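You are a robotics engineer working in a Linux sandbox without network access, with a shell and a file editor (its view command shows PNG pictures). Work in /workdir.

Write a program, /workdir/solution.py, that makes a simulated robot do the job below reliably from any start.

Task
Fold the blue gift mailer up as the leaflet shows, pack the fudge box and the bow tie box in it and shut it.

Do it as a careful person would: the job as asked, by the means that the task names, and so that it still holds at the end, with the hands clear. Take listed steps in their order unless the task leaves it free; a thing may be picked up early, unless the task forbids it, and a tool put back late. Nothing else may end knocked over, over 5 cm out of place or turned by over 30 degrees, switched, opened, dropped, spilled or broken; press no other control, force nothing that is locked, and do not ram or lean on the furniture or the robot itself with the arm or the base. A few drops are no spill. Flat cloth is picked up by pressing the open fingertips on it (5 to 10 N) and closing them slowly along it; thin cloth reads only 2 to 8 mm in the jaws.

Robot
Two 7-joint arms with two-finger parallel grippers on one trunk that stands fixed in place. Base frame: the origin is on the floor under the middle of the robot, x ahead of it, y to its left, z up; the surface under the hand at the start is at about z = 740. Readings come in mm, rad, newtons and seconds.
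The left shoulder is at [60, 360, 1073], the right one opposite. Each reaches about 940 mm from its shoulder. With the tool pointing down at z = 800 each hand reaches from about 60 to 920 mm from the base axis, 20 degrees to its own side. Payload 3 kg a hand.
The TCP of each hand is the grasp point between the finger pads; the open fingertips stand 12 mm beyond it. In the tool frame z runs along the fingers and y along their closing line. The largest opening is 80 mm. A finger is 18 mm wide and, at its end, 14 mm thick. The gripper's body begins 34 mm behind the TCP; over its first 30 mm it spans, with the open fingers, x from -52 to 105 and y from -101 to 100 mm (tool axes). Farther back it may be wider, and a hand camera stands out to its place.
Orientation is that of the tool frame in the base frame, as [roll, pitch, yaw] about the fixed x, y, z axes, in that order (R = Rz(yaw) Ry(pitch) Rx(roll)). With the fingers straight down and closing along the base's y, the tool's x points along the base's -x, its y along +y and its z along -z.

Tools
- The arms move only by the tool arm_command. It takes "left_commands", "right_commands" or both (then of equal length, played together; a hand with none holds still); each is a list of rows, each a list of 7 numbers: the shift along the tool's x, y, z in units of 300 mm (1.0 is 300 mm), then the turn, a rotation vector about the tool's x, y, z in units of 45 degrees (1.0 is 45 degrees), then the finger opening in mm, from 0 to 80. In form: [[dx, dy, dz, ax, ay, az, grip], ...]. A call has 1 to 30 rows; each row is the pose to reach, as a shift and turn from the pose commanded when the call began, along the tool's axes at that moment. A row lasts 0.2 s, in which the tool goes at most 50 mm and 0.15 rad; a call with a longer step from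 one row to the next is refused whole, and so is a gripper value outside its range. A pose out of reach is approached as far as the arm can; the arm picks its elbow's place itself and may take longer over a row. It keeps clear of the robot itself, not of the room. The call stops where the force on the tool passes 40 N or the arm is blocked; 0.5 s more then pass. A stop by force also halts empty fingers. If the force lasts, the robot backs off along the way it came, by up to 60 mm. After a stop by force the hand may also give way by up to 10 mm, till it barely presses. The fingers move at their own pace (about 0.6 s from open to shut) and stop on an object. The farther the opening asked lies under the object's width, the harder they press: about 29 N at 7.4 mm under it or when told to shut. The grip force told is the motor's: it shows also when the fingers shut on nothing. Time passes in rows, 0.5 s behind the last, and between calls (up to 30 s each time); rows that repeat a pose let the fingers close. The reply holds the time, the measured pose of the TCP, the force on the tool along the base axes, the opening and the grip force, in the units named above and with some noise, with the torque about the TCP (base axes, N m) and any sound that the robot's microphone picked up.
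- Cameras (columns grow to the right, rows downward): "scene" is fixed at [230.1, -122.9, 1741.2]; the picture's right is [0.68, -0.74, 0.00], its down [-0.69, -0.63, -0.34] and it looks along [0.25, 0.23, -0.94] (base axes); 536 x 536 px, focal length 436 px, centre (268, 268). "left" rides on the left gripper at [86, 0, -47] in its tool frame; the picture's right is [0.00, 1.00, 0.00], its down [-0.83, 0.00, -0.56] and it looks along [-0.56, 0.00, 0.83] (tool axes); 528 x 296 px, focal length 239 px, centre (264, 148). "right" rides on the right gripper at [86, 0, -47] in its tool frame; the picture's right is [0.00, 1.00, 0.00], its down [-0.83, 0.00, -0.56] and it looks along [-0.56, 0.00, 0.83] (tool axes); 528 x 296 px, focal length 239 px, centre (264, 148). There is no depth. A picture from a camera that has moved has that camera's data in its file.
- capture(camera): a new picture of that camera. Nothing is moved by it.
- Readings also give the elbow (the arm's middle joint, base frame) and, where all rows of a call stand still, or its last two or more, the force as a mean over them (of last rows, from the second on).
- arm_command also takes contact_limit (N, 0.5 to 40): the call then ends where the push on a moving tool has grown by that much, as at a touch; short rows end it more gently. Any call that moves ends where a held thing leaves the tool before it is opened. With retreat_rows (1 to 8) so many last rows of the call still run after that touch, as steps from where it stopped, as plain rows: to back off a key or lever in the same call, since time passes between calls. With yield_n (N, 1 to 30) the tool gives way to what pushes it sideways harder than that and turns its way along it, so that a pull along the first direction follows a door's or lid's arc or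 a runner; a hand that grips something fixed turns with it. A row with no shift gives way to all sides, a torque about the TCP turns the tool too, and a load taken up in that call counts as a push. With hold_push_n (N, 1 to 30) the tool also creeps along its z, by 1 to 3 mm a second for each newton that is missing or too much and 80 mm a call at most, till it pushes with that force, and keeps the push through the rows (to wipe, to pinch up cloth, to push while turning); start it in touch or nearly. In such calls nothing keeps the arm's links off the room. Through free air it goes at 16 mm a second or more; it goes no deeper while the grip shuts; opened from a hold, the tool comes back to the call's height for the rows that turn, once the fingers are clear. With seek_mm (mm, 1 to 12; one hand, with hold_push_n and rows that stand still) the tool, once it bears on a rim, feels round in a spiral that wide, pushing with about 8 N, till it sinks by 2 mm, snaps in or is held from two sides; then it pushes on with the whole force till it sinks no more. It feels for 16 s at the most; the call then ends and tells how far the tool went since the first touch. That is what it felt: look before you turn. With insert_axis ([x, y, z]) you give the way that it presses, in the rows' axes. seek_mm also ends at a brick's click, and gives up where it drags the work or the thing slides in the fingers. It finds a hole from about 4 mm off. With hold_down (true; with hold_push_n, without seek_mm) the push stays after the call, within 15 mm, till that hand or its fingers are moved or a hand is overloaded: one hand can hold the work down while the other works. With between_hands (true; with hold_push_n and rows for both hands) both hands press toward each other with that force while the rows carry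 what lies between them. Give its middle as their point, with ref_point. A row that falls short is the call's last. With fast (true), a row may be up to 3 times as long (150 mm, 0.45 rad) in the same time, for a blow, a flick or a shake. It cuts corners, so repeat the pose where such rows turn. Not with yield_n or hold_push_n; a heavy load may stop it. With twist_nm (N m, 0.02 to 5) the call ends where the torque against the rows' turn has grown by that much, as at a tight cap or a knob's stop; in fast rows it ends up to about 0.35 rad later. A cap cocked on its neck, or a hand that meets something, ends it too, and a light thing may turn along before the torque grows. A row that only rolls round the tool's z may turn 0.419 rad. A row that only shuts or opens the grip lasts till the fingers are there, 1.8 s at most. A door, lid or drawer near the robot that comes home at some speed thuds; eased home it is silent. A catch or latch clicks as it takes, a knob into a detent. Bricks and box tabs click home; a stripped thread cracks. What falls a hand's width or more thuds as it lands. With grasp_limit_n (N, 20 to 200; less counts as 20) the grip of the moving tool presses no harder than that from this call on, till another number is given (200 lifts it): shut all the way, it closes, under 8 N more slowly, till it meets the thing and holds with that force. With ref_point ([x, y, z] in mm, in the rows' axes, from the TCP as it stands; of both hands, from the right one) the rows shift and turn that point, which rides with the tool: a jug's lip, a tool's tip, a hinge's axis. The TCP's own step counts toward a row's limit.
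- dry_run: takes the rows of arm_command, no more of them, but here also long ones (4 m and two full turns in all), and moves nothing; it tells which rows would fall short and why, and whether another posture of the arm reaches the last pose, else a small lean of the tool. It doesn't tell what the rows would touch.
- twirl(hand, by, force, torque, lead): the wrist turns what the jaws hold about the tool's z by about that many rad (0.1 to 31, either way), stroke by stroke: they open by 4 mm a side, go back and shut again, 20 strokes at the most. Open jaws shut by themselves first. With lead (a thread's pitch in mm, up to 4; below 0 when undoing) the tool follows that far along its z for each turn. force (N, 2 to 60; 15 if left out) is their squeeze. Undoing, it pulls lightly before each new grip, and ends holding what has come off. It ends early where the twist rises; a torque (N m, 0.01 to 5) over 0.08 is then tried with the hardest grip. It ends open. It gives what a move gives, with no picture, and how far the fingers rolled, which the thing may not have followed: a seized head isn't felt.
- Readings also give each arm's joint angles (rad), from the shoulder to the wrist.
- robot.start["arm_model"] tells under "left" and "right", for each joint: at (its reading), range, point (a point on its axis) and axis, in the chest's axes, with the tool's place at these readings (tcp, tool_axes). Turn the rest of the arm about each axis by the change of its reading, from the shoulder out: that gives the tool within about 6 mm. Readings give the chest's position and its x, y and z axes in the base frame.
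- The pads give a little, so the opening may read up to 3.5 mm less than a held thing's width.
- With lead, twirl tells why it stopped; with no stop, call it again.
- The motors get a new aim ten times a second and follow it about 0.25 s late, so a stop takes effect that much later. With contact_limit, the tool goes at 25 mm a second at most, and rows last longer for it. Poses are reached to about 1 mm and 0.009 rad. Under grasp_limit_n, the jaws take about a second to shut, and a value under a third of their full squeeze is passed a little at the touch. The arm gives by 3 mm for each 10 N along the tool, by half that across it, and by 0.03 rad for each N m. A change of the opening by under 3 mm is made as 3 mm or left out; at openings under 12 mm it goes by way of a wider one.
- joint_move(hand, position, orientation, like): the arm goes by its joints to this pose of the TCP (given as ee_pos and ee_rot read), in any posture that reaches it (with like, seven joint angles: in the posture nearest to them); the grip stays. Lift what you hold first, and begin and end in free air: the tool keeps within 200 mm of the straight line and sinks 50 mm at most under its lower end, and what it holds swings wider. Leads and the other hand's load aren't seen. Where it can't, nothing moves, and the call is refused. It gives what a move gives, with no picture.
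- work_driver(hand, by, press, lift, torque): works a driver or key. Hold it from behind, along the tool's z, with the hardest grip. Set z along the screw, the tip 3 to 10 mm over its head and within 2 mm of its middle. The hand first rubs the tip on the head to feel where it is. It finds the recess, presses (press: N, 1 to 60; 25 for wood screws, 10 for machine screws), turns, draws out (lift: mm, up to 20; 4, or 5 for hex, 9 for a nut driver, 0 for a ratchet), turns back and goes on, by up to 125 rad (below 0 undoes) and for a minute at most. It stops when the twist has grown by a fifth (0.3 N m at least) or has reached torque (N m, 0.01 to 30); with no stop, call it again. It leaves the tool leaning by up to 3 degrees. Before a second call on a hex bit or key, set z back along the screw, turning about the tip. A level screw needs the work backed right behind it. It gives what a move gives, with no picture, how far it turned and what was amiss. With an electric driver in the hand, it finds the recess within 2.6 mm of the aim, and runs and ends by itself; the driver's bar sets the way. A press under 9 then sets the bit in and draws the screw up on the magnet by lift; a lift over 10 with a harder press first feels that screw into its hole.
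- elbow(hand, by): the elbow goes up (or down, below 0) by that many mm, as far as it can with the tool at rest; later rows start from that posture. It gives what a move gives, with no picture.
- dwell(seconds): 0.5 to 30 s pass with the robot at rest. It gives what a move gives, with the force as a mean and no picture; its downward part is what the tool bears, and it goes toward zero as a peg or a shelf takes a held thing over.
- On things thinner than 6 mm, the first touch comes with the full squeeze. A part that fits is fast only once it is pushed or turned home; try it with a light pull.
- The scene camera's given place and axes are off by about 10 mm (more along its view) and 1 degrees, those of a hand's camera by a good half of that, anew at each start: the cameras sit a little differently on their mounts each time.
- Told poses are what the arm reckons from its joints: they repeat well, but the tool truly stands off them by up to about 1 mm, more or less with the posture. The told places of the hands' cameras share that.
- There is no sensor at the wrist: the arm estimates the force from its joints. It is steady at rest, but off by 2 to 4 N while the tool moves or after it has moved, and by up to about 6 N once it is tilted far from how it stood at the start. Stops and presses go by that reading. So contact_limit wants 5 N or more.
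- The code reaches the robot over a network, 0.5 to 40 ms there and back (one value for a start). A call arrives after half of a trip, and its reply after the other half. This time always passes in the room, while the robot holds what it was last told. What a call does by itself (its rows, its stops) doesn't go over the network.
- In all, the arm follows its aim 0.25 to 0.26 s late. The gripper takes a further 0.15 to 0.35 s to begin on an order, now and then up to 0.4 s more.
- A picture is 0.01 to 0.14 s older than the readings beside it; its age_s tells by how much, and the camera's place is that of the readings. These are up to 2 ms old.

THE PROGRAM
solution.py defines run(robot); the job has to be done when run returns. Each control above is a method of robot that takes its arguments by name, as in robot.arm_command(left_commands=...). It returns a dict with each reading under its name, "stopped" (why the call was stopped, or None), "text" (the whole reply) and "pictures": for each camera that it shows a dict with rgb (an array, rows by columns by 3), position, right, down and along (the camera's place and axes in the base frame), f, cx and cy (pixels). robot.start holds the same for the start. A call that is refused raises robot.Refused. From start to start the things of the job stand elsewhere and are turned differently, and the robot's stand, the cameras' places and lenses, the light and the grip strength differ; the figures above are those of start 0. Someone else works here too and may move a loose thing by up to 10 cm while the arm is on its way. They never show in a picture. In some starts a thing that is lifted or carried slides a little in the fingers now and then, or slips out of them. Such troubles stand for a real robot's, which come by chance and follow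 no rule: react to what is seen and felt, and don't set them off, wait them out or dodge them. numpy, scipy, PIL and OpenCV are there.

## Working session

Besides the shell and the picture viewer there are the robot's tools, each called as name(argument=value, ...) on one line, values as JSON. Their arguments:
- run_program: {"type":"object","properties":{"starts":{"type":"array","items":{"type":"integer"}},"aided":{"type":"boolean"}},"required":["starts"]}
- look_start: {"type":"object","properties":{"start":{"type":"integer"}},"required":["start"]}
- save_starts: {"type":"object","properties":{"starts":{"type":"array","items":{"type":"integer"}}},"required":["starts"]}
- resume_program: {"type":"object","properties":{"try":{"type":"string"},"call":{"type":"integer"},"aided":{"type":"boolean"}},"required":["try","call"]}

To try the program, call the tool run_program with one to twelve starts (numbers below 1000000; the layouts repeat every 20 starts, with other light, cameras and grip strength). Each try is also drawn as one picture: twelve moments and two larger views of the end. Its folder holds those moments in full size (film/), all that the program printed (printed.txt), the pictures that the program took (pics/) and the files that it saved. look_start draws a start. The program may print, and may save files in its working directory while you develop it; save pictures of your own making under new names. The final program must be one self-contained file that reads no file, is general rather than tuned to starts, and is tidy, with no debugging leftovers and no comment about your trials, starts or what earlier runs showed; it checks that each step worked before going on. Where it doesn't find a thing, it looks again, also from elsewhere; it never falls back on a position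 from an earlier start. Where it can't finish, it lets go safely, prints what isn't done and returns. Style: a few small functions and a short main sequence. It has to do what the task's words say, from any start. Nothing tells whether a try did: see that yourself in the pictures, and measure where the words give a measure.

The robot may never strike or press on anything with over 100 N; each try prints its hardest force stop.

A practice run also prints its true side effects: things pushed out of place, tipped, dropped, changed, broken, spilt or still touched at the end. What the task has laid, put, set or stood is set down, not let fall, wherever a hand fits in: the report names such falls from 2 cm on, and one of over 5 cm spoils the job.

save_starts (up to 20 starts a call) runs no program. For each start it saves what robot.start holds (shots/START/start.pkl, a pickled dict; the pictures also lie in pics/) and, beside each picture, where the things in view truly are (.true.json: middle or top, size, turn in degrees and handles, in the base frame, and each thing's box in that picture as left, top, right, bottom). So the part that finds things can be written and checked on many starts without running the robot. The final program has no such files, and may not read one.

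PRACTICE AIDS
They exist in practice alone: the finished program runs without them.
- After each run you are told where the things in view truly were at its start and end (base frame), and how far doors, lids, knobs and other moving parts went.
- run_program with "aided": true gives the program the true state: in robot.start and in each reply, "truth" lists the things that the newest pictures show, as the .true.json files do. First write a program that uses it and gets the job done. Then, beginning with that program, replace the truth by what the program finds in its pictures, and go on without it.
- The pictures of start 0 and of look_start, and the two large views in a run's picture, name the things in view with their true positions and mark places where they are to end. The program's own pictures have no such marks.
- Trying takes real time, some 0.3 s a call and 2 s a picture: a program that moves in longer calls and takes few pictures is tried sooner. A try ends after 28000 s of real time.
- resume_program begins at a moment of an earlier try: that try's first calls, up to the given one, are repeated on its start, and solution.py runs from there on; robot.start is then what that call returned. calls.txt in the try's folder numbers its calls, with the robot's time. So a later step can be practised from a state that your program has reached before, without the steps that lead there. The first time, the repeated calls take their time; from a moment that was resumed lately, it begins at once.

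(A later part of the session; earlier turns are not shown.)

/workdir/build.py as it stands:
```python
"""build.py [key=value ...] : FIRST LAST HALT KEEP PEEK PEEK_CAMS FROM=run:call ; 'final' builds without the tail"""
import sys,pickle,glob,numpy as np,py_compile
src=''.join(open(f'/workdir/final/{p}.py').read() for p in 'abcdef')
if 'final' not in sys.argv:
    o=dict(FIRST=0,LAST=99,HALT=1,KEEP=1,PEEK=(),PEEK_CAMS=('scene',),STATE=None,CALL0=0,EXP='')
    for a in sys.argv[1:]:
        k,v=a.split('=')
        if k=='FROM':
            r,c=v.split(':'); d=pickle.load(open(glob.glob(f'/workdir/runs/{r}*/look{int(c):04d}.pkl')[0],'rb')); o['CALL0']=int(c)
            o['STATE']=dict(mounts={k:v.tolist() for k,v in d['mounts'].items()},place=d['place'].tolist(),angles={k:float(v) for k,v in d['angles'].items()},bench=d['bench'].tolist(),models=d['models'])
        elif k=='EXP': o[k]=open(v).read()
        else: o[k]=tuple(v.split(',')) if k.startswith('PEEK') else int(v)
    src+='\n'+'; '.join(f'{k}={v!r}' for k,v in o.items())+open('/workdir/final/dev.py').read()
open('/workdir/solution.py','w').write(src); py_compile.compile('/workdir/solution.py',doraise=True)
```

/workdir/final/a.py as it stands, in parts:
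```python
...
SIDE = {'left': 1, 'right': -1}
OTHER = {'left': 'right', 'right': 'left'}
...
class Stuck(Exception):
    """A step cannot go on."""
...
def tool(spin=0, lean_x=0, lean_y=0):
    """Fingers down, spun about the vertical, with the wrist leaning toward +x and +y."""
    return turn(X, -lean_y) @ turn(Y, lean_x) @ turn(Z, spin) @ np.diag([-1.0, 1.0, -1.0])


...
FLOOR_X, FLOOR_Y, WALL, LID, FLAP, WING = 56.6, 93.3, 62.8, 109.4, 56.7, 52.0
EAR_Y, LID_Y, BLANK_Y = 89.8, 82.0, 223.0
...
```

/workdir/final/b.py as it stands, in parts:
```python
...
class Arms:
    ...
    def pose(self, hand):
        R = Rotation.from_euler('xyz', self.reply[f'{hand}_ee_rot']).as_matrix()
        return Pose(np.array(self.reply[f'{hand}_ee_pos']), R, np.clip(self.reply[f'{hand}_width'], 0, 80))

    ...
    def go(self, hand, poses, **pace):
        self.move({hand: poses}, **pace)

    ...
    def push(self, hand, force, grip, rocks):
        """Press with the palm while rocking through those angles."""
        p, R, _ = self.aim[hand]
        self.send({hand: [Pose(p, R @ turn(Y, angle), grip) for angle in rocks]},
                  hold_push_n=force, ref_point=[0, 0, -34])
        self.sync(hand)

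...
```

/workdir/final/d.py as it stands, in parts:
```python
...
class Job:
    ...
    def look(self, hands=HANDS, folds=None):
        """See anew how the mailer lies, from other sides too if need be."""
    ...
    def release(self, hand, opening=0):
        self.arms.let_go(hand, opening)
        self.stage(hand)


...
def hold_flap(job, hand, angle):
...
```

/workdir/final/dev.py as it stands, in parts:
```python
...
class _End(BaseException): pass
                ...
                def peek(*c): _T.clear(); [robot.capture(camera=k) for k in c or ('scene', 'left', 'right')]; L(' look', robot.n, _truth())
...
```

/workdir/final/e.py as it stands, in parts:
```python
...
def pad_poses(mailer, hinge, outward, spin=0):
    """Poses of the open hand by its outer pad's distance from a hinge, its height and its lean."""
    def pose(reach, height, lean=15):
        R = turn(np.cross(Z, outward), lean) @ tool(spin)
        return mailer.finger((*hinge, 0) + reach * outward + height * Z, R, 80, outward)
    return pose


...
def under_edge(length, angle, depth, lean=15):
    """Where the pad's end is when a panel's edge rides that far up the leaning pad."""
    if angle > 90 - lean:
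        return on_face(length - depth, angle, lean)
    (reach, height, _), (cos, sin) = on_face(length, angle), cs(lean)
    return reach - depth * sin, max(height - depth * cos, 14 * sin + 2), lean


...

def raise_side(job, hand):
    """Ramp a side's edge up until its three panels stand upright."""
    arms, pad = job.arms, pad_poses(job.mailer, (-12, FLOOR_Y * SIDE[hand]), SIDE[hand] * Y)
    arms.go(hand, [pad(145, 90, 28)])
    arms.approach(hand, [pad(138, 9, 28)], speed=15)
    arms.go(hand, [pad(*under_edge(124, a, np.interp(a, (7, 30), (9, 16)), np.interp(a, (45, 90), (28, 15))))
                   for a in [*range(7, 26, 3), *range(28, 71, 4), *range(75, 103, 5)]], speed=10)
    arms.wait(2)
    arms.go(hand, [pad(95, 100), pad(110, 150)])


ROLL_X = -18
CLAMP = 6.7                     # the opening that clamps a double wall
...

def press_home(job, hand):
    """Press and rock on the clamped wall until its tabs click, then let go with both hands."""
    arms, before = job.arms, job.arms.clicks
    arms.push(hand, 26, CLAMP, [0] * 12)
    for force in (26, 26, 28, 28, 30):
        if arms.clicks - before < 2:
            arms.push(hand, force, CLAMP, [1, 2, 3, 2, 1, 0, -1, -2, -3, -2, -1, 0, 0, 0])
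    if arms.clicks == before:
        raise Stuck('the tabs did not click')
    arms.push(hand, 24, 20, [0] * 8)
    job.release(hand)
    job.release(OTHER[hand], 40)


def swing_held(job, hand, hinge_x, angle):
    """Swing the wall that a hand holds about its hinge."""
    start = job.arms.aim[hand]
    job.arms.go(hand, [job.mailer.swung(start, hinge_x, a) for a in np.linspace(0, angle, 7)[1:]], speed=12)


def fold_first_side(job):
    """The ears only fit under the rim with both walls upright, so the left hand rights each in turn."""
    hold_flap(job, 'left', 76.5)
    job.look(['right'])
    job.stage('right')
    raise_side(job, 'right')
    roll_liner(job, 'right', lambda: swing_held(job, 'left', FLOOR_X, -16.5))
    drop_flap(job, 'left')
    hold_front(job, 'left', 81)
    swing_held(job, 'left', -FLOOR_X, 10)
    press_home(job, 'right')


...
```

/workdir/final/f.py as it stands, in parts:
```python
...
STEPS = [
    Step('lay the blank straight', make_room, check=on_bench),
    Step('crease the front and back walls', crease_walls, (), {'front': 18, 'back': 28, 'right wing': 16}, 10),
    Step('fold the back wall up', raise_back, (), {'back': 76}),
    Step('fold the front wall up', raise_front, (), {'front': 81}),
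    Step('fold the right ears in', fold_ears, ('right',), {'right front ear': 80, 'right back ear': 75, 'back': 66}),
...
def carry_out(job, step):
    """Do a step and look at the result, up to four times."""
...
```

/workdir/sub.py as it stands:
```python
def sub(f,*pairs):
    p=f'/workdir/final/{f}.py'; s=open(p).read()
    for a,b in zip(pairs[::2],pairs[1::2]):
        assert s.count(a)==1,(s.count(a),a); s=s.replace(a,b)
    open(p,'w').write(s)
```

resume_program(try="086_start6", call=293, aided=true)

```text
start 6: the program ran to its end; ended at 524 s after 20 calls; force stops 0; side effects: post box front is still touched; post box right roll is still touched; picture: runs/087_start6/film.png
truly, at the start (base frame, mm): blue gift mailer middle [523.0, 156.0, 741.0], turned -112.0 degrees; fudge box middle [493.0, -289.0, 749.0], turned -62.0 degrees; blue gift mailer inside top [526.0, 154.0, 743.0], turned -112.0 degrees; bow tie box middle [500.0, 455.0, 749.0], turned -113.0 degrees; blue gift mailer right inner wall middle [451.0, -24.0, 741.0], turned to 0.0 degrees (shut 90.0, open 0.0); blue gift mailer right wall top middle [464.0, 7.0, 741.0], turned to 0.0 degrees (shut 90.0, open 0.0); blue gift mailer right outer wall middle [477.0, 40.0, 741.0], turned to -0.0 degrees (shut 90.0, open 0.0); blue gift mailer right back ear middle [561.0, 17.0, 741.0], turned to 0.0 degrees (shut 90.0, open 0.0); blue gift mailer right front ear middle [400.0, 81.0, 741.0], turned to -0.0 degrees (shut 90.0, open 0.0); blue gift mailer right lid wing middle [646.0, -6.0, 741.0], turned to 0.0 degrees (shut 90.0, open 0.0); blue gift mailer left front ear middle [484.0, 295.0, 741.0], turned to -0.0 degrees (shut 90.0, open 0.0); blue gift mailer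 left inner wall middle [594.0, 336.0, 741.0], turned to 0.0 degrees (shut 90.0, open 0.0); blue gift mailer left wall top middle [582.0, 305.0, 741.0], turned to 0.0 degrees (shut 90.0, open 0.0); blue gift mailer back wall middle [605.0, 123.0, 741.0], turned to -0.0 degrees (shut 90.0, open 0.0); blue gift mailer left outer wall middle [569.0, 272.0, 741.0], turned to -0.0 degrees (shut 90.0, open 0.0); blue gift mailer lid middle [685.0, 92.0, 741.0], turned to -0.0 degrees (shut 90.0, open 0.0)
truly, at the end (base frame, mm): blue gift mailer middle [453.0, 4.0, 742.0], turned -90.0 degrees; fudge box middle [468.0, -339.0, 749.0], turned -179.0 degrees; bow tie box middle [500.0, 455.0, 749.0], turned -113.0 degrees; blue gift mailer right front ear middle [422.0, -86.0, 771.0], turned to 90.0 degrees (shut 90.0, open 0.0); blue gift mailer right outer wall middle [453.0, -89.0, 773.0], turned to 90.4 degrees (shut 90.0, open 0.0); blue gift mailer front wall middle [397.0, 4.0, 773.0], turned to 91.2 degrees (shut 90.0, open 0.0); blue gift mailer left front ear middle [421.0, 99.0, 771.0], turned to 76.8 degrees (shut 90.0, open 0.0); blue gift mailer left outer wall middle [452.0, 129.0, 742.0], turned to 0.3 degrees (shut 90.0, open 0.0); blue gift mailer back wall middle [513.0, 4.0, 773.0], turned to 82.5 degrees (shut 90.0, open 0.0); blue gift mailer right lid wing middle [518.0, -100.0, 860.0], turned to 15.0 degrees (shut 90.0, open 0.0); blue gift mailer lid middle [524.0, 4.0, 859.0], turned to 0.8 degrees (shut 90.0, open 0.0); blue gift mailer left lid wing middle [523.0, 109.0, 859.0], turned to 0.2 degrees (shut 90.0, open 0.0); blue gift mailer left inner wall middle [452.0, 197.0, 750.0], turned to 14.4 degrees (shut 90.0, open 0.0); blue gift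 mailer tuck flap middle [533.0, 4.0, 941.0], turned to 1.1 degrees (shut 90.0, open 0.0)
truly, parts that move: blue gift mailer right inner wall turns from 90 (shut) to 0 (open) degrees: 0 at the start, 0 to 123.2 on the way, 118.6 at the end; blue gift mailer right wall top turns from 90 (shut) to 0 (open) degrees: 0 at the start, -0.3 to 63.4 on the way, 60.2 at the end; blue gift mailer right outer wall turns from 90 (shut) to 0 (open) degrees: -0 at the start, -0 to 94.1 on the way, 90.4 at the end; blue gift mailer right back ear turns from 90 (shut) to 0 (open) degrees: 0 at the start, -1.1 to 135.1 on the way, 90 at the end; blue gift mailer right front ear turns from 90 (shut) to 0 (open) degrees: -0 at the start, -6.7 to 138.9 on the way, 90 at the end; blue gift mailer right lid wing turns from 90 (shut) to 0 (open) degrees: 0 at the start, -4 to 67.6 on the way, 15 at the end; blue gift mailer left front ear turns from 90 (shut) to 0 (open) degrees: -0 at the start, -6.7 to 134.8 on the way, 76.8 at the end; blue gift mailer left inner wall turns from 90 (shut) to 0 (open) degrees: 0 at the start, 0 to 36.3 on the way, 14.4 at the end
```

```bash
cd /workdir && python3 lg.py 087 -v 0 999 | sed -E 's/ (Lbe|Lfe|Lli|Rwi)=[0-9]+//g; s/<[^ ]*//'
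```

```text
# 294  l[-5,-1,5]w3 r[4,-1,0]w9
look 297 [456.0,2.0] -2 t1 ba=88 fr=86 Rbe=90 Rfe=90 Rli=119 Rwa=90 Rri=60
# 298 push:279 l[-3,-1,0]w3 r[2,-6,23]w9
look 301 [454.0,3.0] -1 t0 ba=88 fr=90 Rfe=90 Rli=119 Rwa=90
# 302 push:279 l[-2,-3,3]w3 r[0,-7,27]w9
look 305 [453.0,4.0] 0 t0 ba=88 fr=91 Rfe=90 Rwa=90
# 306 push:279 l[-2,-2,4]w3 r[0,-8,28]w9
look 309 [453.0,4.0] 0 t0 ba=88 fr=91 Rfe=90 Rwa=90
# 310 push:279 l[-2,-2,2]w3 r[-4,-4,27]w14
look 313 [453.0,4.0] 0 t0 ba=82 fr=91 Rfe=90 Rwa=90
```

```bash
cd /workdir && cat > /tmp/ed.py <<'E'
import sys; sys.path.insert(0,'/workdir')
from sub import sub
sub('e','''    arms.go(hand, [mailer.pose((ROLL_X, 89.8 * s, 27), tool(), CLAMP)], speed=3, hold=3)
''','''    clamp_wall(job, hand)


def clamp_wall(job, hand):
    """Shut the fingers on the double wall; rolling them outward lifts tabs that drag on the floor."""
    def clamp(lean):
        return job.mailer.pose((ROLL_X, EAR_Y * SIDE[hand], 27), tool(lean_y=lean * SIDE[hand]), CLAMP)

    job.arms.go(hand, [clamp(0)], speed=3, hold=3)
    for _ in range(3):
        if job.arms.pose(hand).grip > 11.5:
            job.arms.go(hand, [clamp(12), clamp(0)], rate=0.03, hold=1)
''')
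E
python3 /tmp/ed.py; cat > /tmp/x.py <<'E'
h='right'; R3=[1, 2, 3, 2, 1, 0, -1, -2, -3, -2, -1, 0, 0, 0]
arms.aim['left']=arms.aim['left']._replace(grip=0)
arms.push(h,26,CLAMP,[0]*12); arms.push(h,26,CLAMP,R3)
for k in range(3):
    if arms.clicks<2: swing_held(job,'left',-FLOOR_X,-3); peek(); arms.push(h,26,CLAMP,R3)
arms.push(h,24,20,[0]*8); job.release(h); job.release('left',40); job.look(folds=STEPS[8].folds)
carry_out(job,STEPS[9])
E
python3 build.py FROM=086_start6:263 CALL0=293 EXP=/tmp/x.py
```

```text
(no output)
```

resume_program(try="086_start6", call=293, aided=true)

```text
start 6: the program ran to its end; ended at 597 s after 60 calls; force stops 1, the hardest at 40 N; side effects: post box front is still touched; post box left side is still touched; post box left inner is still touched; picture: runs/088_start6/film.png
truly, at the start (base frame, mm): blue gift mailer middle [523.0, 156.0, 741.0], turned -112.0 degrees; fudge box middle [493.0, -289.0, 749.0], turned -62.0 degrees; blue gift mailer inside top [526.0, 154.0, 743.0], turned -112.0 degrees; bow tie box middle [500.0, 455.0, 749.0], turned -113.0 degrees; blue gift mailer right inner wall middle [451.0, -24.0, 741.0], turned to 0.0 degrees (shut 90.0, open 0.0); blue gift mailer right wall top middle [464.0, 7.0, 741.0], turned to 0.0 degrees (shut 90.0, open 0.0); blue gift mailer right outer wall middle [477.0, 40.0, 741.0], turned to -0.0 degrees (shut 90.0, open 0.0); blue gift mailer right back ear middle [561.0, 17.0, 741.0], turned to 0.0 degrees (shut 90.0, open 0.0); blue gift mailer right front ear middle [400.0, 81.0, 741.0], turned to -0.0 degrees (shut 90.0, open 0.0); blue gift mailer right lid wing middle [646.0, -6.0, 741.0], turned to 0.0 degrees (shut 90.0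, open 0.0); blue gift mailer left front ear middle [484.0, 295.0, 741.0], turned to -0.0 degrees (shut 90.0, open 0.0); blue gift mailer left inner wall middle [594.0, 336.0, 741.0], turned to 0.0 degrees (shut 90.0, open 0.0); blue gift mailer left wall top middle [582.0, 305.0, 741.0], turned to 0.0 degrees (shut 90.0, open 0.0); blue gift mailer back wall middle [605.0, 123.0, 741.0], turned to -0.0 degrees (shut 90.0, open 0.0); blue gift mailer left outer wall middle [569.0, 272.0, 741.0], turned to -0.0 degrees (shut 90.0, open 0.0); blue gift mailer lid middle [685.0, 92.0, 741.0], turned to -0.0 degrees (shut 90.0, open 0.0)
truly, at the end (base frame, mm): blue gift mailer middle [452.0, 3.0, 742.0], turned -90.0 degrees; fudge box middle [468.0, -339.0, 749.0], turned -179.0 degrees; bow tie box middle [500.0, 455.0, 749.0], turned -113.0 degrees; blue gift mailer left inner wall middle [452.0, 74.0, 786.0], turned to 112.0 degrees (shut 90.0, open 0.0); blue gift mailer left wall top middle [451.0, 95.0, 808.0], turned to 30.9 degrees (shut 90.0, open 0.0); blue gift mailer left front ear middle [419.0, 93.0, 773.0], turned to 89.5 degrees (shut 90.0, open 0.0); blue gift mailer left outer wall middle [451.0, 97.0, 773.0], turned to 89.6 degrees (shut 90.0, open 0.0); blue gift mailer front wall middle [394.0, 3.0, 773.0], turned to 87.8 degrees (shut 90.0, open 0.0); blue gift mailer right front ear middle [420.0, -90.0, 773.0], turned to 84.3 degrees (shut 90.0, open 0.0); blue gift mailer right inner wall middle [453.0, -105.0, 806.0], turned to 72.2 degrees (shut 90.0, open 0.0); blue gift mailer right outer wall middle [453.0, -112.0, 765.0], turned to 47.0 degrees (shut 90.0, open 0.0); blue gift mailer right back ear middle [497.0, -92.0, 778.0], turned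 to 77.1 degrees (shut 90.0, open 0.0); blue gift mailer back wall middle [520.0, 4.0, 771.0], turned to 69.0 degrees (shut 90.0, open 0.0); blue gift mailer left lid wing middle [550.0, 109.0, 852.0], turned to 0.2 degrees (shut 90.0, open 0.0); blue gift mailer lid middle [550.0, 4.0, 852.0], turned to 0.5 degrees (shut 90.0, open 0.0); blue gift mailer right lid wing middle [546.0, -101.0, 854.0], turned to 15.0 degrees (shut 90.0, open 0.0)
truly, parts that move: blue gift mailer right inner wall turns from 90 (shut) to 0 (open) degrees: 0 at the start, 0 to 119.3 on the way, 72.2 at the end; blue gift mailer right wall top turns from 90 (shut) to 0 (open) degrees: 0 at the start, 0 to 39.3 on the way, 39.3 at the end; blue gift mailer right outer wall turns from 90 (shut) to 0 (open) degrees: -0 at the start, -0 to 90.4 on the way, 47 at the end; blue gift mailer right back ear turns from 90 (shut) to 0 (open) degrees: 0 at the start, 0 to 77.2 on the way, 77.1 at the end; blue gift mailer right front ear turns from 90 (shut) to 0 (open) degrees: -0 at the start, -0 to 90 on the way, 84.3 at the end; blue gift mailer right lid wing turns from 90 (shut) to 0 (open) degrees: 0 at the start, 0 to 15 on the way, 15 at the end; blue gift mailer left front ear turns from 90 (shut) to 0 (open) degrees: -0 at the start, -0 to 90 on the way, 89.5 at the end; blue gift mailer left inner wall turns from 90 (shut) to 0 (open) degrees: 0 at the start, 0 to 112 on the way, 112 at the end
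Trouble while trying to fold and lock the left side: stopped in row 3 (left hand): the force on the tool passed its limit at 40 N (the readings are from after the stop); the commanded pose is now the measured one
```

```bash
cd /workdir && python3 lg.py 088 -v 0 999 | grep -E "^look|push|swing|clamp|TROU" | sed -E 's/ (Lbe|Lfe|Rwi|Rfe|Rbe)=[0-9]+//g; s/<[^ ]*//' | cut -c1-130; grep "look 263" runs/086_start6/log.txt | cut -c1-70
```

```text
# 295 push:279 l[-2,-1,3]w3 r[0,-8,28]w9
# 296 push:279 l[-2,-2,2]w3 r[1,-5,22]w9
# 297 swing_held:988 l[0,0,5]w3 r[1,-6,24]w9
look 300 [453.0,4.0] 0 t0 ba=88 fr=89 Lli=14 Rli=118 Rwa=90
# 301 push:279 l[0,-1,2]w3 r[0,-7,26]w9
# 302 swing_held:988 l[2,-1,3]w3 r[0,-7,26]w9
look 305 [452.0,4.0] 0 t0 ba=88 fr=86 Lli=14 Rwa=90
# 306 push:279 l[0,-2,2]w3 r[-1,-5,26]w9
# 307 swing_held:988 l[-2,1,8]w3 r[0,-5,25]w9
look 310 [452.0,5.0] 0 t0 ba=88 fr=83 Lli=14 Rwa=90
# 311 push:279 l[-2,1,3]w3 r[-1,-5,25]w9
# 312 push:279 l[-1,1,0]w3 r[1,-3,25]w20
look 327 [0.1,0.11] err [0.0,0.1,-0.4] [453.0,4.0] 1 t0 ba=74 fr=81 Lli=14 Rli=72 Rwa=49 Rri=39 | off: fr+5 Lbe+8 Lfe+3 Rbe+10 Rfe
look 336 [0.01] err [0.9,1.0,0.7] [452.0,3.0] 0 t0 ba=72 fr=88 Rli=72 Rwa=48 Rri=39 | off: Lbe+8 Lfe+3 Rbe+10 Rfe+5 Rli+16 Rwa+7 R
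TROUBLE stopped in row 3 (left hand): the force on the tool passed its limit at 40 N (the readings are from after the stop); the c
 look 263 [0.0] err [0.2, -1.0, 0.3] [453.0, 3.0] 0 t0 ba=75 fr=81 Lbe
```

```bash
cd /workdir && python3 - <<'E'
from sub import sub
sub('dev',"w{out[h + '_width']:.0f}\"","w{out[h + '_width']:.1f}g{out[h + '_grasp_force']:.0f}z{out[h + '_ee_pos'][2] - 752:.1f}\"")
E
cat > /tmp/x.py <<'E'
h='right'; R3=[1, 2, 3, 2, 1, 0, -1, -2, -3, -2, -1, 0, 0, 0]
arms.aim['left']=arms.aim['left']._replace(grip=0)
swing_held(job,'left',-FLOOR_X,-3.5); arms.push(h,26,CLAMP,[0]*12)
for k in range(3):
    if arms.clicks<2: arms.push(h,26,10.2,[0]*8); peek('scene','left')
    if arms.clicks<2: arms.push(h,26,CLAMP,[0]*4+R3)
if arms.clicks:
  arms.push(h,24,20,[0]*8); job.release(h); job.release('left',40); job.look(folds=STEPS[8].folds)
  carry_out(job,STEPS[9])
E
python3 build.py FROM=086_start6:263 CALL0=293 EXP=/tmp/x.py
```

```text
(no output)
```

resume_program(try="086_start6", call=293, aided=true)

```text
start 6: the program ran to its end; ended at 581 s after 49 calls; force stops 1, the hardest at 45 N; side effects: post box front is still touched; picture: runs/089_start6/film.png
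truly, at the start (base frame, mm): blue gift mailer middle [523.0, 156.0, 741.0], turned -112.0 degrees; fudge box middle [493.0, -289.0, 749.0], turned -62.0 degrees; blue gift mailer inside top [526.0, 154.0, 743.0], turned -112.0 degrees; bow tie box middle [500.0, 455.0, 749.0], turned -113.0 degrees; blue gift mailer right inner wall middle [451.0, -24.0, 741.0], turned to 0.0 degrees (shut 90.0, open 0.0); blue gift mailer right wall top middle [464.0, 7.0, 741.0], turned to 0.0 degrees (shut 90.0, open 0.0); blue gift mailer right outer wall middle [477.0, 40.0, 741.0], turned to -0.0 degrees (shut 90.0, open 0.0); blue gift mailer right back ear middle [561.0, 17.0, 741.0], turned to 0.0 degrees (shut 90.0, open 0.0); blue gift mailer right front ear middle [400.0, 81.0, 741.0], turned to -0.0 degrees (shut 90.0, open 0.0); blue gift mailer right lid wing middle [646.0, -6.0, 741.0], turned to 0.0 degrees (shut 90.0, open 0.0); blue gift mailer left front ear middle [484.0, 295.0, 741.0], turned to -0.0 degrees (shut 90.0, open 0.0); blue gift mailer left inner wall middle [594.0, 336.0, 741.0], turned to 0.0 degrees (shut 90.0, open 0.0); blue gift mailer left wall top middle [582.0, 305.0, 741.0], turned to 0.0 degrees (shut 90.0, open 0.0); blue gift mailer back wall middle [605.0, 123.0, 741.0], turned to -0.0 degrees (shut 90.0, open 0.0); blue gift mailer left outer wall middle [569.0, 272.0, 741.0], turned to -0.0 degrees (shut 90.0, open 0.0); blue gift mailer lid middle [685.0, 92.0, 741.0], turned to -0.0 degrees (shut 90.0, open 0.0)
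truly, at the end (base frame, mm): blue gift mailer middle [452.0, 0.0, 742.0], turned -89.0 degrees; fudge box middle [468.0, -339.0, 749.0], turned -179.0 degrees; blue gift mailer inside top [456.0, 0.0, 743.0], turned -89.0 degrees; bow tie box middle [500.0, 455.0, 749.0], turned -113.0 degrees; blue gift mailer front wall middle [395.0, 0.0, 773.0], turned to 88.6 degrees (shut 90.0, open 0.0); blue gift mailer right front ear middle [421.0, -90.0, 772.0], turned to 89.5 degrees (shut 90.0, open 0.0); blue gift mailer left front ear middle [418.0, 95.0, 772.0], turned to 76.9 degrees (shut 90.0, open 0.0); blue gift mailer right inner wall middle [453.0, -86.0, 774.0], turned to 91.8 degrees (shut 90.0, open 0.0); blue gift mailer right wall top middle [453.0, -90.0, 805.0], turned to 87.6 degrees (shut 90.0, open 0.0); blue gift mailer left back ear middle [485.0, 97.0, 773.0], turned to 73.8 degrees (shut 90.0, open 0.0); blue gift mailer right outer wall middle [453.0, -93.0, 773.0], turned to 89.5 degrees (shut 90.0, open 0.0); blue gift mailer left outer wall middle [451.0, 125.0, 744.0], turned to 5.3 degrees (shut 90.0, open 0.0); blue gift mailer left lid wing middle [512.0, 106.0, 860.0], turned to 0.2 degrees (shut 90.0, open 0.0); blue gift mailer left wall top middle [451.0, 160.0, 748.0], turned to 10.7 degrees (shut 90.0, open 0.0); blue gift mailer left inner wall middle [450.0, 189.0, 766.0], turned to 17.3 degrees (shut 90.0, open 0.0); blue gift mailer right back ear middle [486.0, -90.0, 773.0], turned to 89.5 degrees (shut 90.0, open 0.0)
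truly, parts that move: blue gift mailer right inner wall turns from 90 (shut) to 0 (open) degrees: 0 at the start, 0 to 119.5 on the way, 91.8 at the end; blue gift mailer right wall top turns from 90 (shut) to 0 (open) degrees: 0 at the start, 0 to 87.6 on the way, 87.6 at the end; blue gift mailer right outer wall turns from 90 (shut) to 0 (open) degrees: -0 at the start, -0 to 90.4 on the way, 89.5 at the end; blue gift mailer right back ear turns from 90 (shut) to 0 (open) degrees: 0 at the start, 0 to 89.5 on the way, 89.5 at the end; blue gift mailer right front ear turns from 90 (shut) to 0 (open) degrees: -0 at the start, -0 to 90 on the way, 89.5 at the end; blue gift mailer right lid wing turns from 90 (shut) to 0 (open) degrees: 0 at the start, 0 to 15 on the way, 15 at the end; blue gift mailer left front ear turns from 90 (shut) to 0 (open) degrees: -0 at the start, -0 to 77 on the way, 76.9 at the end; blue gift mailer left inner wall turns from 90 (shut) to 0 (open) degrees: 0 at the start, 0 to 26.3 on the way, 17.3 at the end
Trouble while trying to fold and lock the left side: stopped in row 6 (left hand): the force on the tool passed its limit at 45 N (the readings are from after the stop); the commanded pose is now the measured one
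```

```bash
cd /workdir && python3 lg.py 089 -v 0 999 | grep -E "^look|push|swing|clamp|TROU" | sed -E 's/ (Lbe|Lfe|Rwi|Rfe|Rbe)=[0-9]+//g; s/<[^ ]*//' | cut -c1-130
```

```text
# 295 swing_held:988 l[-4,0,5]w2.9g44z41.1 r[3,-2,0]w9.0g24z31.1
# 296 push:279 l[-6,0,3]w2.9g44z40.1 r[-3,-10,28]w9.0g24z30.5
# 297 push:279 l[-1,-1,4]w2.9g44z40.1 r[-2,-11,31]w9.4g34z22.3
look 299 [454.0,4.0] 0 t0 ba=82 fr=87 Lli=14 Rli=110 Rwa=90
# 300 push:279 l[-2,0,6]w2.9g44z40.0 r[-1,-4,28]w9.4g18z21.8
# 301 push:279 l[-1,0,2]w2.9g44z40.1 r[-2,-6,27]w10.4g4z20.6 click,click
look 303 [453.0,4.0] 1 t0 ba=88 fr=88 Lli=14 Rli=98 Rwa=90
# 304 push:279 l[-2,2,7]w2.9g44z40.0 r[2,-1,21]w20.5g0z20.1
look 319 [0.0,0.08] err [0.8,-0.2,-0.1] [453.0,4.0] 1 t0 fr=88 Lli=14 Rli=92 Rwa=90 Rri=88 | off: Lbe+9 Lfe+3
look 329 [0.01] err [1.1,0.6,0.3] [452.0,5.0] 1 t0 ba=88 fr=88 Rli=92 Rwa=90 Rri=88 | off: Lbe+9 Lfe+3
TROUBLE stopped in row 6 (left hand): the force on the tool passed its limit at 45 N (the readings are from after the stop); the c
```

```bash
cd /workdir; python3 lg.py 089 -v 330 340 | cut -c1-140; ls runs/089*/pics | tail -6; grep -n "raise_side" runs/08[4-6]*/log.txt | grep -v wait | sed -E 's/runs.(08.)_start/\1-/; s/.log.txt.*# [0-9]+//; s/<fold_(f|s)[^ ]*/ \1/; s/, /,/g; s/approach:[0-9]+<//; s/raise_side//' | awk '{print $1,$3,($3=="f"?$5:$4)}' | tr '\n' ' ' | sed 's/w80//g'
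```

```text
# 330 posture:288<stage:558<fold_second_side:1007 l[-2,-2,1]w79.9g0z209.5 r[2,-2,8]w2.9g43z42.1
# 331 posture:290<stage:558<fold_second_side:1007 l[-1,0,1]w79.9g0z209.3 r[2,0,7]w2.9g44z42.1
# 332 raise_side:923<fold_second_side:1008 l[-1,-3,0]w79.9g0z107.8 r[2,0,9]w2.9g44z42.1
# 333 approach:257<raise_side:924<fold_second_side:1008 l[-1,-2,3]w79.9g0z26.6 r[2,-1,9]w2.9g44z42.1
# 334 raise_side:925<fold_second_side:1008 l[-2,-1,1]w79.9g0z117.6 r[1,-1,9]w2.9g44z42.0
# 335 wait:284<raise_side:927<fold_second_side:1008 l[-2,-1,1]w79.9g0z117.8 r[1,-2,9]w2.9g44z42.0
# 336 raise_side:928<fold_second_side:1008 l[-2,-2,0]w79.9g0z160.5 r[1,-1,9]w2.9g44z42.0
# 337 approach:257<roll_liner:949<fold_second_side:1009 l[-1,-2,0]w51.8g0z65.0 r[1,-1,10]w2.9g44z42.0
# 338 roll_liner:950<fold_second_side:1009 l[0,6,7]w79.9g0z76.4 r[1,-3,10]w2.9g45z42.2
# 339 roll_liner:951<fold_second_side:1009 l[-2,-3,2]w74.9g0z74.0 r[0,-1,-1]w2.9g44z42.3  stopped in row 6 (left hand): the force on the too
TROUBLE stopped in row 6 (left hand): the force on the tool passed its limit at 45 N (the readings are from after the stop); the commanded p
[452.0,0.0] 1 t0 ba=88 fr=89 Lbe=74 Lfe=77 Lli=17 Lwa=5 Lri=11 Rbe=90 Rfe=90 Rli=92 Rwa=90 Rri=88
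385_scene.json
385_scene.png
386_left.json
386_left.png
387_right.json
387_right.png
084-12 f r[1,2,-1] 084-12 f r[1,1,-1] 084-12 f r[0,0,-1] 084-12 f r[0,2,-1] 084-12 s l[0,-1,1] 084-12 s l[0,0,-2] 084-12 s l[1,1,1] 084-12 s l[0,0,-1] 085-9 f r[1,0,0] 085-9 f r[1,1,1] 085-9 f r[-2,0,1] 085-9 f r[0,0,-1] 085-9 s l[1,1,0] 085-9 s l[1,1,0] 085-9 s l[2,1,1] 085-9 s l[0,1,1] 086-17 f r[0,-1,1] 086-17 f r[0,0,0] 086-17 f r[0,-2,-1] 086-17 f r[1,-1,-2] 086-17 s l[0,2,0] 086-17 s l[0,1,0] 086-17 s l[0,3,-1] 086-17 s l[2,2,-2] 086-4 f r[-1,0,-1] 086-4 f r[-1,-1,-1] 086-4 f r[0,-2,0] 086-4 f r[0,0,-2] 086-4 s l[-1,2,0] 086-4 s l[-1,1,-1] 086-4 s l[-2,2,-1] 086-4 s l[-1,0,-1] 086-6 f r[0,-1,0] 086-6 f r[2,0,0] 086-6 f r[2,-1,1] 086-6 f r[1,-1,0] 086-6 s l[0,0,1] 086-6 s l[0,-3,2] 086-6 s l[-2,3,1] 086-6 s l[-1,-3,0] 
```

```bash
cd /workdir && cat > /tmp/x.py <<'E'
hand='left'; arms.aim['right']=arms.aim['right']._replace(grip=0)
pad = pad_poses(job.mailer, (-12, FLOOR_Y * SIDE[hand]), SIDE[hand] * Y); peek()
for a in [*range(7, 26, 3), *range(28, 45, 4)]:
    arms.go(hand, [pad(*under_edge(124, a, np.interp(a, (7, 30), (9, 16)), np.interp(a, (45, 90), (28, 15))))],speed=10); peek()
E
python3 build.py FROM=089_start6:329 CALL0=333 EXP=/tmp/x.py
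```

```text
(no output)
```

resume_program(try="089_start6", call=333, aided=true)

```text
start 6: the program ran to its end; ended at 575 s after 52 calls; force stops 0; side effects: post box front is still touched; post box left inner is still touched; picture: runs/090_start6/film.png
truly, at the start (base frame, mm): blue gift mailer middle [523.0, 156.0, 741.0], turned -112.0 degrees; fudge box middle [493.0, -289.0, 749.0], turned -62.0 degrees; blue gift mailer inside top [526.0, 154.0, 743.0], turned -112.0 degrees; bow tie box middle [500.0, 455.0, 749.0], turned -113.0 degrees; blue gift mailer right inner wall middle [451.0, -24.0, 741.0], turned to 0.0 degrees (shut 90.0, open 0.0); blue gift mailer right wall top middle [464.0, 7.0, 741.0], turned to 0.0 degrees (shut 90.0, open 0.0); blue gift mailer right outer wall middle [477.0, 40.0, 741.0], turned to -0.0 degrees (shut 90.0, open 0.0); blue gift mailer right back ear middle [561.0, 17.0, 741.0], turned to 0.0 degrees (shut 90.0, open 0.0); blue gift mailer right front ear middle [400.0, 81.0, 741.0], turned to -0.0 degrees (shut 90.0, open 0.0); blue gift mailer right lid wing middle [646.0, -6.0, 741.0], turned to 0.0 degrees (shut 90.0, open 0.0); blue gift mailer left front ear middle [484.0, 295.0, 741.0], turned to -0.0 degrees (shut 90.0, open 0.0); blue gift mailer left inner wall middle [594.0, 336.0, 741.0], turned to 0.0 degrees (shut 90.0, open 0.0); blue gift mailer left wall top middle [582.0, 305.0, 741.0], turned to 0.0 degrees (shut 90.0, open 0.0); blue gift mailer back wall middle [605.0, 123.0, 741.0], turned to -0.0 degrees (shut 90.0, open 0.0); blue gift mailer left outer wall middle [569.0, 272.0, 741.0], turned to -0.0 degrees (shut 90.0, open 0.0); blue gift mailer lid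 middle [685.0, 92.0, 741.0], turned to -0.0 degrees (shut 90.0, open 0.0)
truly, at the end (base frame, mm): blue gift mailer middle [452.0, 4.0, 742.0], turned -89.0 degrees; fudge box middle [468.0, -339.0, 749.0], turned -179.0 degrees; blue gift mailer inside top [456.0, 4.0, 743.0], turned -89.0 degrees; bow tie box middle [500.0, 455.0, 749.0], turned -113.0 degrees; blue gift mailer left inner wall middle [450.0, 174.0, 797.0], turned to 31.9 degrees (shut 90.0, open 0.0); blue gift mailer front wall middle [395.0, 3.0, 773.0], turned to 88.1 degrees (shut 90.0, open 0.0); blue gift mailer right front ear middle [421.0, -87.0, 772.0], turned to 89.5 degrees (shut 90.0, open 0.0); blue gift mailer right inner wall middle [454.0, -82.0, 774.0], turned to 91.8 degrees (shut 90.0, open 0.0); blue gift mailer right wall top middle [454.0, -86.0, 805.0], turned to 87.6 degrees (shut 90.0, open 0.0); blue gift mailer left wall top middle [450.0, 159.0, 767.0], turned to 12.2 degrees (shut 90.0, open 0.0); blue gift mailer right outer wall middle [454.0, -90.0, 773.0], turned to 89.5 degrees (shut 90.0, open 0.0); blue gift mailer left lid wing middle [513.0, 110.0, 860.0], turned to 0.2 degrees (shut 90.0, open 0.0); blue gift mailer left front ear middle [418.0, 99.0, 772.0], turned to 77.2 degrees (shut 90.0, open 0.0); blue gift mailer left outer wall middle [451.0, 127.0, 753.0], turned to 22.0 degrees (shut 90.0, open 0.0); blue gift mailer left back ear middle [485.0, 101.0, 773.0], turned to 74.3 degrees (shut 90.0, open 0.0); blue gift mailer right back ear middle [487.0, -86.0, 773.0], turned to 89.5 degrees (shut 90.0, open 0.0)
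truly, parts that move: blue gift mailer right inner wall turns from 90 (shut) to 0 (open) degrees: 0 at the start, 0 to 119.5 on the way, 91.8 at the end; blue gift mailer right wall top turns from 90 (shut) to 0 (open) degrees: 0 at the start, 0 to 87.6 on the way, 87.6 at the end; blue gift mailer right outer wall turns from 90 (shut) to 0 (open) degrees: -0 at the start, -0 to 90.4 on the way, 89.5 at the end; blue gift mailer right back ear turns from 90 (shut) to 0 (open) degrees: 0 at the start, 0 to 89.5 on the way, 89.5 at the end; blue gift mailer right front ear turns from 90 (shut) to 0 (open) degrees: -0 at the start, -0 to 90 on the way, 89.5 at the end; blue gift mailer right lid wing turns from 90 (shut) to 0 (open) degrees: 0 at the start, 0 to 15 on the way, 15 at the end; blue gift mailer left front ear turns from 90 (shut) to 0 (open) degrees: -0 at the start, -0 to 77.2 on the way, 77.2 at the end; blue gift mailer left inner wall turns from 90 (shut) to 0 (open) degrees: 0 at the start, 0 to 31.9 on the way, 31.9 at the end
```

```bash
cd /workdir && python3 lg.py 090 -v 0 999 | sed -E 's/ (ba|fr|Rwi|Rfe|Rbe|Rli|Rwa|Rri)=[0-9]+//g; s/<[^ ]*//; s/w[0-9.]+g[0-9]+//g' | paste - - | cut -c1-150
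```

```text
# 334  l[-1,-2,3]z26.7 r[2,-1,8]z42.2	look 337 [452.0,5.0] 1 t0 Lbe=74 Lfe=77 Lli=14
# 338  l[-1,2,1]z25.8 r[0,-2,8]z42.2	look 341 [452.0,4.0] 1 t0 Lbe=74 Lfe=77 Lli=18 Lri=3
# 342  l[0,-2,0]z30.0 r[1,-3,9]z42.2	look 345 [452.0,4.0] 1 t0 Lbe=74 Lfe=77 Lli=18 Lwa=2 Lri=2
# 346  l[0,-2,0]z35.9 r[1,-2,8]z42.2	look 349 [452.0,4.0] 1 t0 Lbe=74 Lfe=77 Lli=18 Lwa=5 Lri=3
# 350  l[-1,-1,-1]z40.6 r[0,-4,10]z42.2	look 353 [452.0,4.0] 1 t0 Lbe=74 Lfe=77 Lli=19 Lwa=7 Lri=3
# 354  l[0,-1,-1]z46.6 r[1,-3,9]z42.2	look 357 [452.0,4.0] 1 t0 Lbe=74 Lfe=77 Lli=21 Lwa=8 Lri=5
# 358  l[-1,-2,-2]z51.8 r[1,-2,8]z42.2	look 361 [452.0,4.0] 1 t0 Lbe=74 Lfe=77 Lli=21 Lwa=10 Lri=5
# 362  l[-1,-1,-1]z57.1 r[1,-2,8]z42.2	look 365 [452.0,4.0] 1 t0 Lbe=74 Lfe=77 Lli=24 Lwa=11 Lri=6
# 366  l[-1,-2,-1]z61.8 r[1,-3,8]z42.2	look 369 [452.0,4.0] 1 t0 Lbe=74 Lfe=77 Lli=25 Lwa=13 Lri=7
# 370  l[-2,2,-1]z69.3 r[1,-2,8]z42.2	look 373 [452.0,4.0] 1 t0 Lbe=74 Lfe=77 Lli=27 Lwa=15 Lri=8
# 374  l[-3,0,-1]z76.4 r[1,-2,8]z42.2	look 377 [452.0,4.0] 1 t0 Lbe=74 Lfe=77 Lli=28 Lwa=18 Lri=9
# 378  l[-1,0,0]z83.2 r[1,-2,8]z42.2	look 381 [452.0,4.0] 1 t0 Lbe=74 Lfe=77 Lli=30 Lwa=19 Lri=11
# 382  l[-2,-1,-3]z89.7 r[0,-3,9]z42.2	look 385 [452.0,4.0] 1 t0 Lbe=74 Lfe=77 Lli=32 Lwa=22 Lri=12
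```

```bash
cd /workdir && grep look runs/090*/log.txt | grep -o "ba=[0-9]* fr=[0-9]*" | tr '\n' ' '; cat > /tmp/x.py <<'E'
hand='left'; arms.aim['right']=arms.aim['right']._replace(grip=0)
pad = pad_poses(job.mailer, (-12, FLOOR_Y * SIDE[hand]), SIDE[hand] * Y)
for a in [48,52,56,60,68,80,100]:
    arms.go(hand, [pad(*under_edge(124, a, np.interp(a, (7, 30), (9, 16)), np.interp(a, (45, 90), (28, 15))))],speed=10); peek()
E
python3 build.py FROM=089_start6:329 CALL0=385 EXP=/tmp/x.py
```

```text
ba=88 fr=88 ba=88 fr=88 ba=88 fr=88 ba=88 fr=88 ba=88 fr=88 ba=88 fr=88 
```

resume_program(try="090_start6", call=385, aided=true)

```text
start 6: the program ran to its end; ended at 583 s after 29 calls; force stops 0; side effects: post box front is still touched; post box left inner is still touched; picture: runs/091_start6/film.png
truly, at the start (base frame, mm): blue gift mailer middle [523.0, 156.0, 741.0], turned -112.0 degrees; fudge box middle [493.0, -289.0, 749.0], turned -62.0 degrees; blue gift mailer inside top [526.0, 154.0, 743.0], turned -112.0 degrees; bow tie box middle [500.0, 455.0, 749.0], turned -113.0 degrees; blue gift mailer right inner wall middle [451.0, -24.0, 741.0], turned to 0.0 degrees (shut 90.0, open 0.0); blue gift mailer right wall top middle [464.0, 7.0, 741.0], turned to 0.0 degrees (shut 90.0, open 0.0); blue gift mailer right outer wall middle [477.0, 40.0, 741.0], turned to -0.0 degrees (shut 90.0, open 0.0); blue gift mailer right back ear middle [561.0, 17.0, 741.0], turned to 0.0 degrees (shut 90.0, open 0.0); blue gift mailer right front ear middle [400.0, 81.0, 741.0], turned to -0.0 degrees (shut 90.0, open 0.0); blue gift mailer right lid wing middle [646.0, -6.0, 741.0], turned to 0.0 degrees (shut 90.0, open 0.0); blue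 gift mailer left front ear middle [484.0, 295.0, 741.0], turned to -0.0 degrees (shut 90.0, open 0.0); blue gift mailer left inner wall middle [594.0, 336.0, 741.0], turned to 0.0 degrees (shut 90.0, open 0.0); blue gift mailer left wall top middle [582.0, 305.0, 741.0], turned to 0.0 degrees (shut 90.0, open 0.0); blue gift mailer back wall middle [605.0, 123.0, 741.0], turned to -0.0 degrees (shut 90.0, open 0.0); blue gift mailer left outer wall middle [569.0, 272.0, 741.0], turned to -0.0 degrees (shut 90.0, open 0.0); blue gift mailer lid middle [685.0, 92.0, 741.0], turned to -0.0 degrees (shut 90.0, open 0.0)
truly, at the end (base frame, mm): blue gift mailer middle [453.0, 4.0, 742.0], turned -89.0 degrees; fudge box middle [468.0, -339.0, 749.0], turned -179.0 degrees; blue gift mailer inside top [457.0, 4.0, 743.0], turned -89.0 degrees; bow tie box middle [500.0, 455.0, 749.0], turned -113.0 degrees; blue gift mailer front wall middle [395.0, 4.0, 773.0], turned to 88.2 degrees (shut 90.0, open 0.0); blue gift mailer right front ear middle [422.0, -86.0, 772.0], turned to 89.5 degrees (shut 90.0, open 0.0); blue gift mailer left inner wall middle [451.0, 91.0, 834.0], turned to 35.0 degrees (shut 90.0, open 0.0); blue gift mailer right inner wall middle [454.0, -82.0, 774.0], turned to 91.8 degrees (shut 90.0, open 0.0); blue gift mailer right outer wall middle [454.0, -89.0, 773.0], turned to 89.5 degrees (shut 90.0, open 0.0); blue gift mailer lid middle [514.0, 5.0, 859.0], turned to 0.7 degrees (shut 90.0, open 0.0); blue gift mailer left wall top middle [451.0, 110.0, 807.0], turned to 14.4 degrees (shut 90.0, open 0.0); blue gift mailer left lid wing middle [513.0, 110.0, 860.0], turned to 0.2 degrees (shut 90.0, open 0.0); blue gift mailer left front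 ear middle [419.0, 95.0, 772.0], turned to 88.4 degrees (shut 90.0, open 0.0); blue gift mailer tuck flap middle [517.0, 5.0, 942.0], turned to 1.1 degrees (shut 90.0, open 0.0); blue gift mailer left outer wall middle [451.0, 104.0, 773.0], turned to 78.7 degrees (shut 90.0, open 0.0); blue gift mailer left back ear middle [484.0, 96.0, 773.0], turned to 88.1 degrees (shut 90.0, open 0.0)
truly, parts that move: blue gift mailer right inner wall turns from 90 (shut) to 0 (open) degrees: 0 at the start, 0 to 91.8 on the way, 91.8 at the end; blue gift mailer right wall top turns from 90 (shut) to 0 (open) degrees: 0 at the start, 0 to 87.6 on the way, 87.6 at the end; blue gift mailer right outer wall turns from 90 (shut) to 0 (open) degrees: -0 at the start, -0 to 89.5 on the way, 89.5 at the end; blue gift mailer right back ear turns from 90 (shut) to 0 (open) degrees: 0 at the start, 0 to 89.5 on the way, 89.5 at the end; blue gift mailer right front ear turns from 90 (shut) to 0 (open) degrees: -0 at the start, -0 to 89.5 on the way, 89.5 at the end; blue gift mailer right lid wing turns from 90 (shut) to 0 (open) degrees: 0 at the start, 0 to 15 on the way, 15 at the end; blue gift mailer left front ear turns from 90 (shut) to 0 (open) degrees: -0 at the start, -0 to 88.4 on the way, 88.4 at the end; blue gift mailer left inner wall turns from 90 (shut) to 0 (open) degrees: 0 at the start, 0 to 39.2 on the way, 35 at the end
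```

```bash
cd /workdir; python3 lg.py 091 -v 387 999 | sed -E 's/ (Rwi|Rfe|Rbe|Rli|Rwa|Rri)=[0-9]+//g; s/<[^ ]*//; s/w[0-9.]+g[0-9]+//g' | paste - - | cut -c1-150
```

```text
# 387  l[0,-1,-2]z95.2 r[0,-2,8]z41.9	look 390 [452.0,4.0] 1 t0 fr=88 Lbe=75 Lfe=78 Lli=35 Lwa=24 Lri=14
# 391  l[-1,0,-3]z100.6 r[-1,-2,8]z42.0	look 394 [452.0,4.0] 1 t0 fr=88 Lbe=75 Lfe=78 Lli=36 Lwa=27 Lri=15
# 395  l[-2,1,-2]z105.3 r[0,-1,7]z41.9	look 398 [453.0,4.0] 1 t0 fr=88 Lbe=76 Lfe=80 Lli=38 Lwa=30 Lri=17
# 399  l[1,0,-1]z109.2 r[1,-2,8]z41.9	look 402 [453.0,4.0] 1 t0 fr=88 Lbe=78 Lfe=82 Lli=39 Lwa=34 Lri=17
# 403  l[-2,1,0]z115.5 r[1,0,8]z41.9	look 406 [453.0,4.0] 1 t0 fr=88 Lbe=82 Lfe=84 Lli=39 Lwa=43 Lri=17
# 407  l[-1,0,0]z119.9 r[1,-1,9]z41.9	look 410 [453.0,4.0] 1 t0 fr=88 Lbe=85 Lfe=86 Lli=39 Lwa=55 Lri=17
# 411  l[-1,0,1]z118.5 r[2,0,8]z41.9	look 414 [453.0,4.0] 1 t0 fr=88 Lbe=88 Lfe=88 Lli=35 Lwa=79 Lri=14
```

```bash
cd /workdir && cat > /tmp/ed.py <<'E'
import sys; sys.path.insert(0,'/workdir')
from sub import sub
s=open('/workdir/final/e.py').read(); a=s.index('def press_home'); b=s.index('def swing_held')
sub('e',s[a:b],'''def press_home(job, hand):
    """Bear on the rim till both tabs click: clamping brings them over their slots, easing lets them sink."""
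    arms, before = job.arms, job.arms.clicks
    for _ in range(5):
        arms.push(hand, 26, CLAMP, [0] * 6 + [1, 2, 3, 2, 1, 0, -1, -2, -3, -2, -1, 0, 0])
        arms.push(hand, 26, CLAMP + 3.5, [0] * 8)
        if arms.clicks - before >= 2:
            break
    if arms.clicks == before:
        raise Stuck('the tabs did not click')
    arms.push(hand, 24, 20, [0] * 8)
    job.release(hand)
    job.release(OTHER[hand], 40)


''',"np.interp(a, (7, 30), (9, 16))","np.interp(a, (7, 55), (10, 28))","SIDE[hand], 27), tool(lean_y","SIDE[hand], 25), tool(lean_y",
"    hold_flap(job, 'left', 76.5)\n","    back = job.mailer.angles['back'] + 0.7 * job.mailer.angles['lid']\n    hold_flap(job, 'left', back)\n","FLOOR_X, -16.5)","FLOOR_X, back - 93)","-FLOOR_X, 10)","-FLOOR_X, 7.5)")
E
python3 /tmp/ed.py; python3 fake.py hh | grep -E "side|Error|line" | cut -c1-170; python3 build.py HALT=0
```

```text
  crease the sides             reach 571 489 room 246 low 42 []
  fold and lock the right side reach 735 509 room 301 low 23 ['block/H.body 7', 'block/H.body 7']
  fold and lock the left side  reach 589 474 room 301 low 23 ['body/H.block 8', 'body/H.block 8']
```

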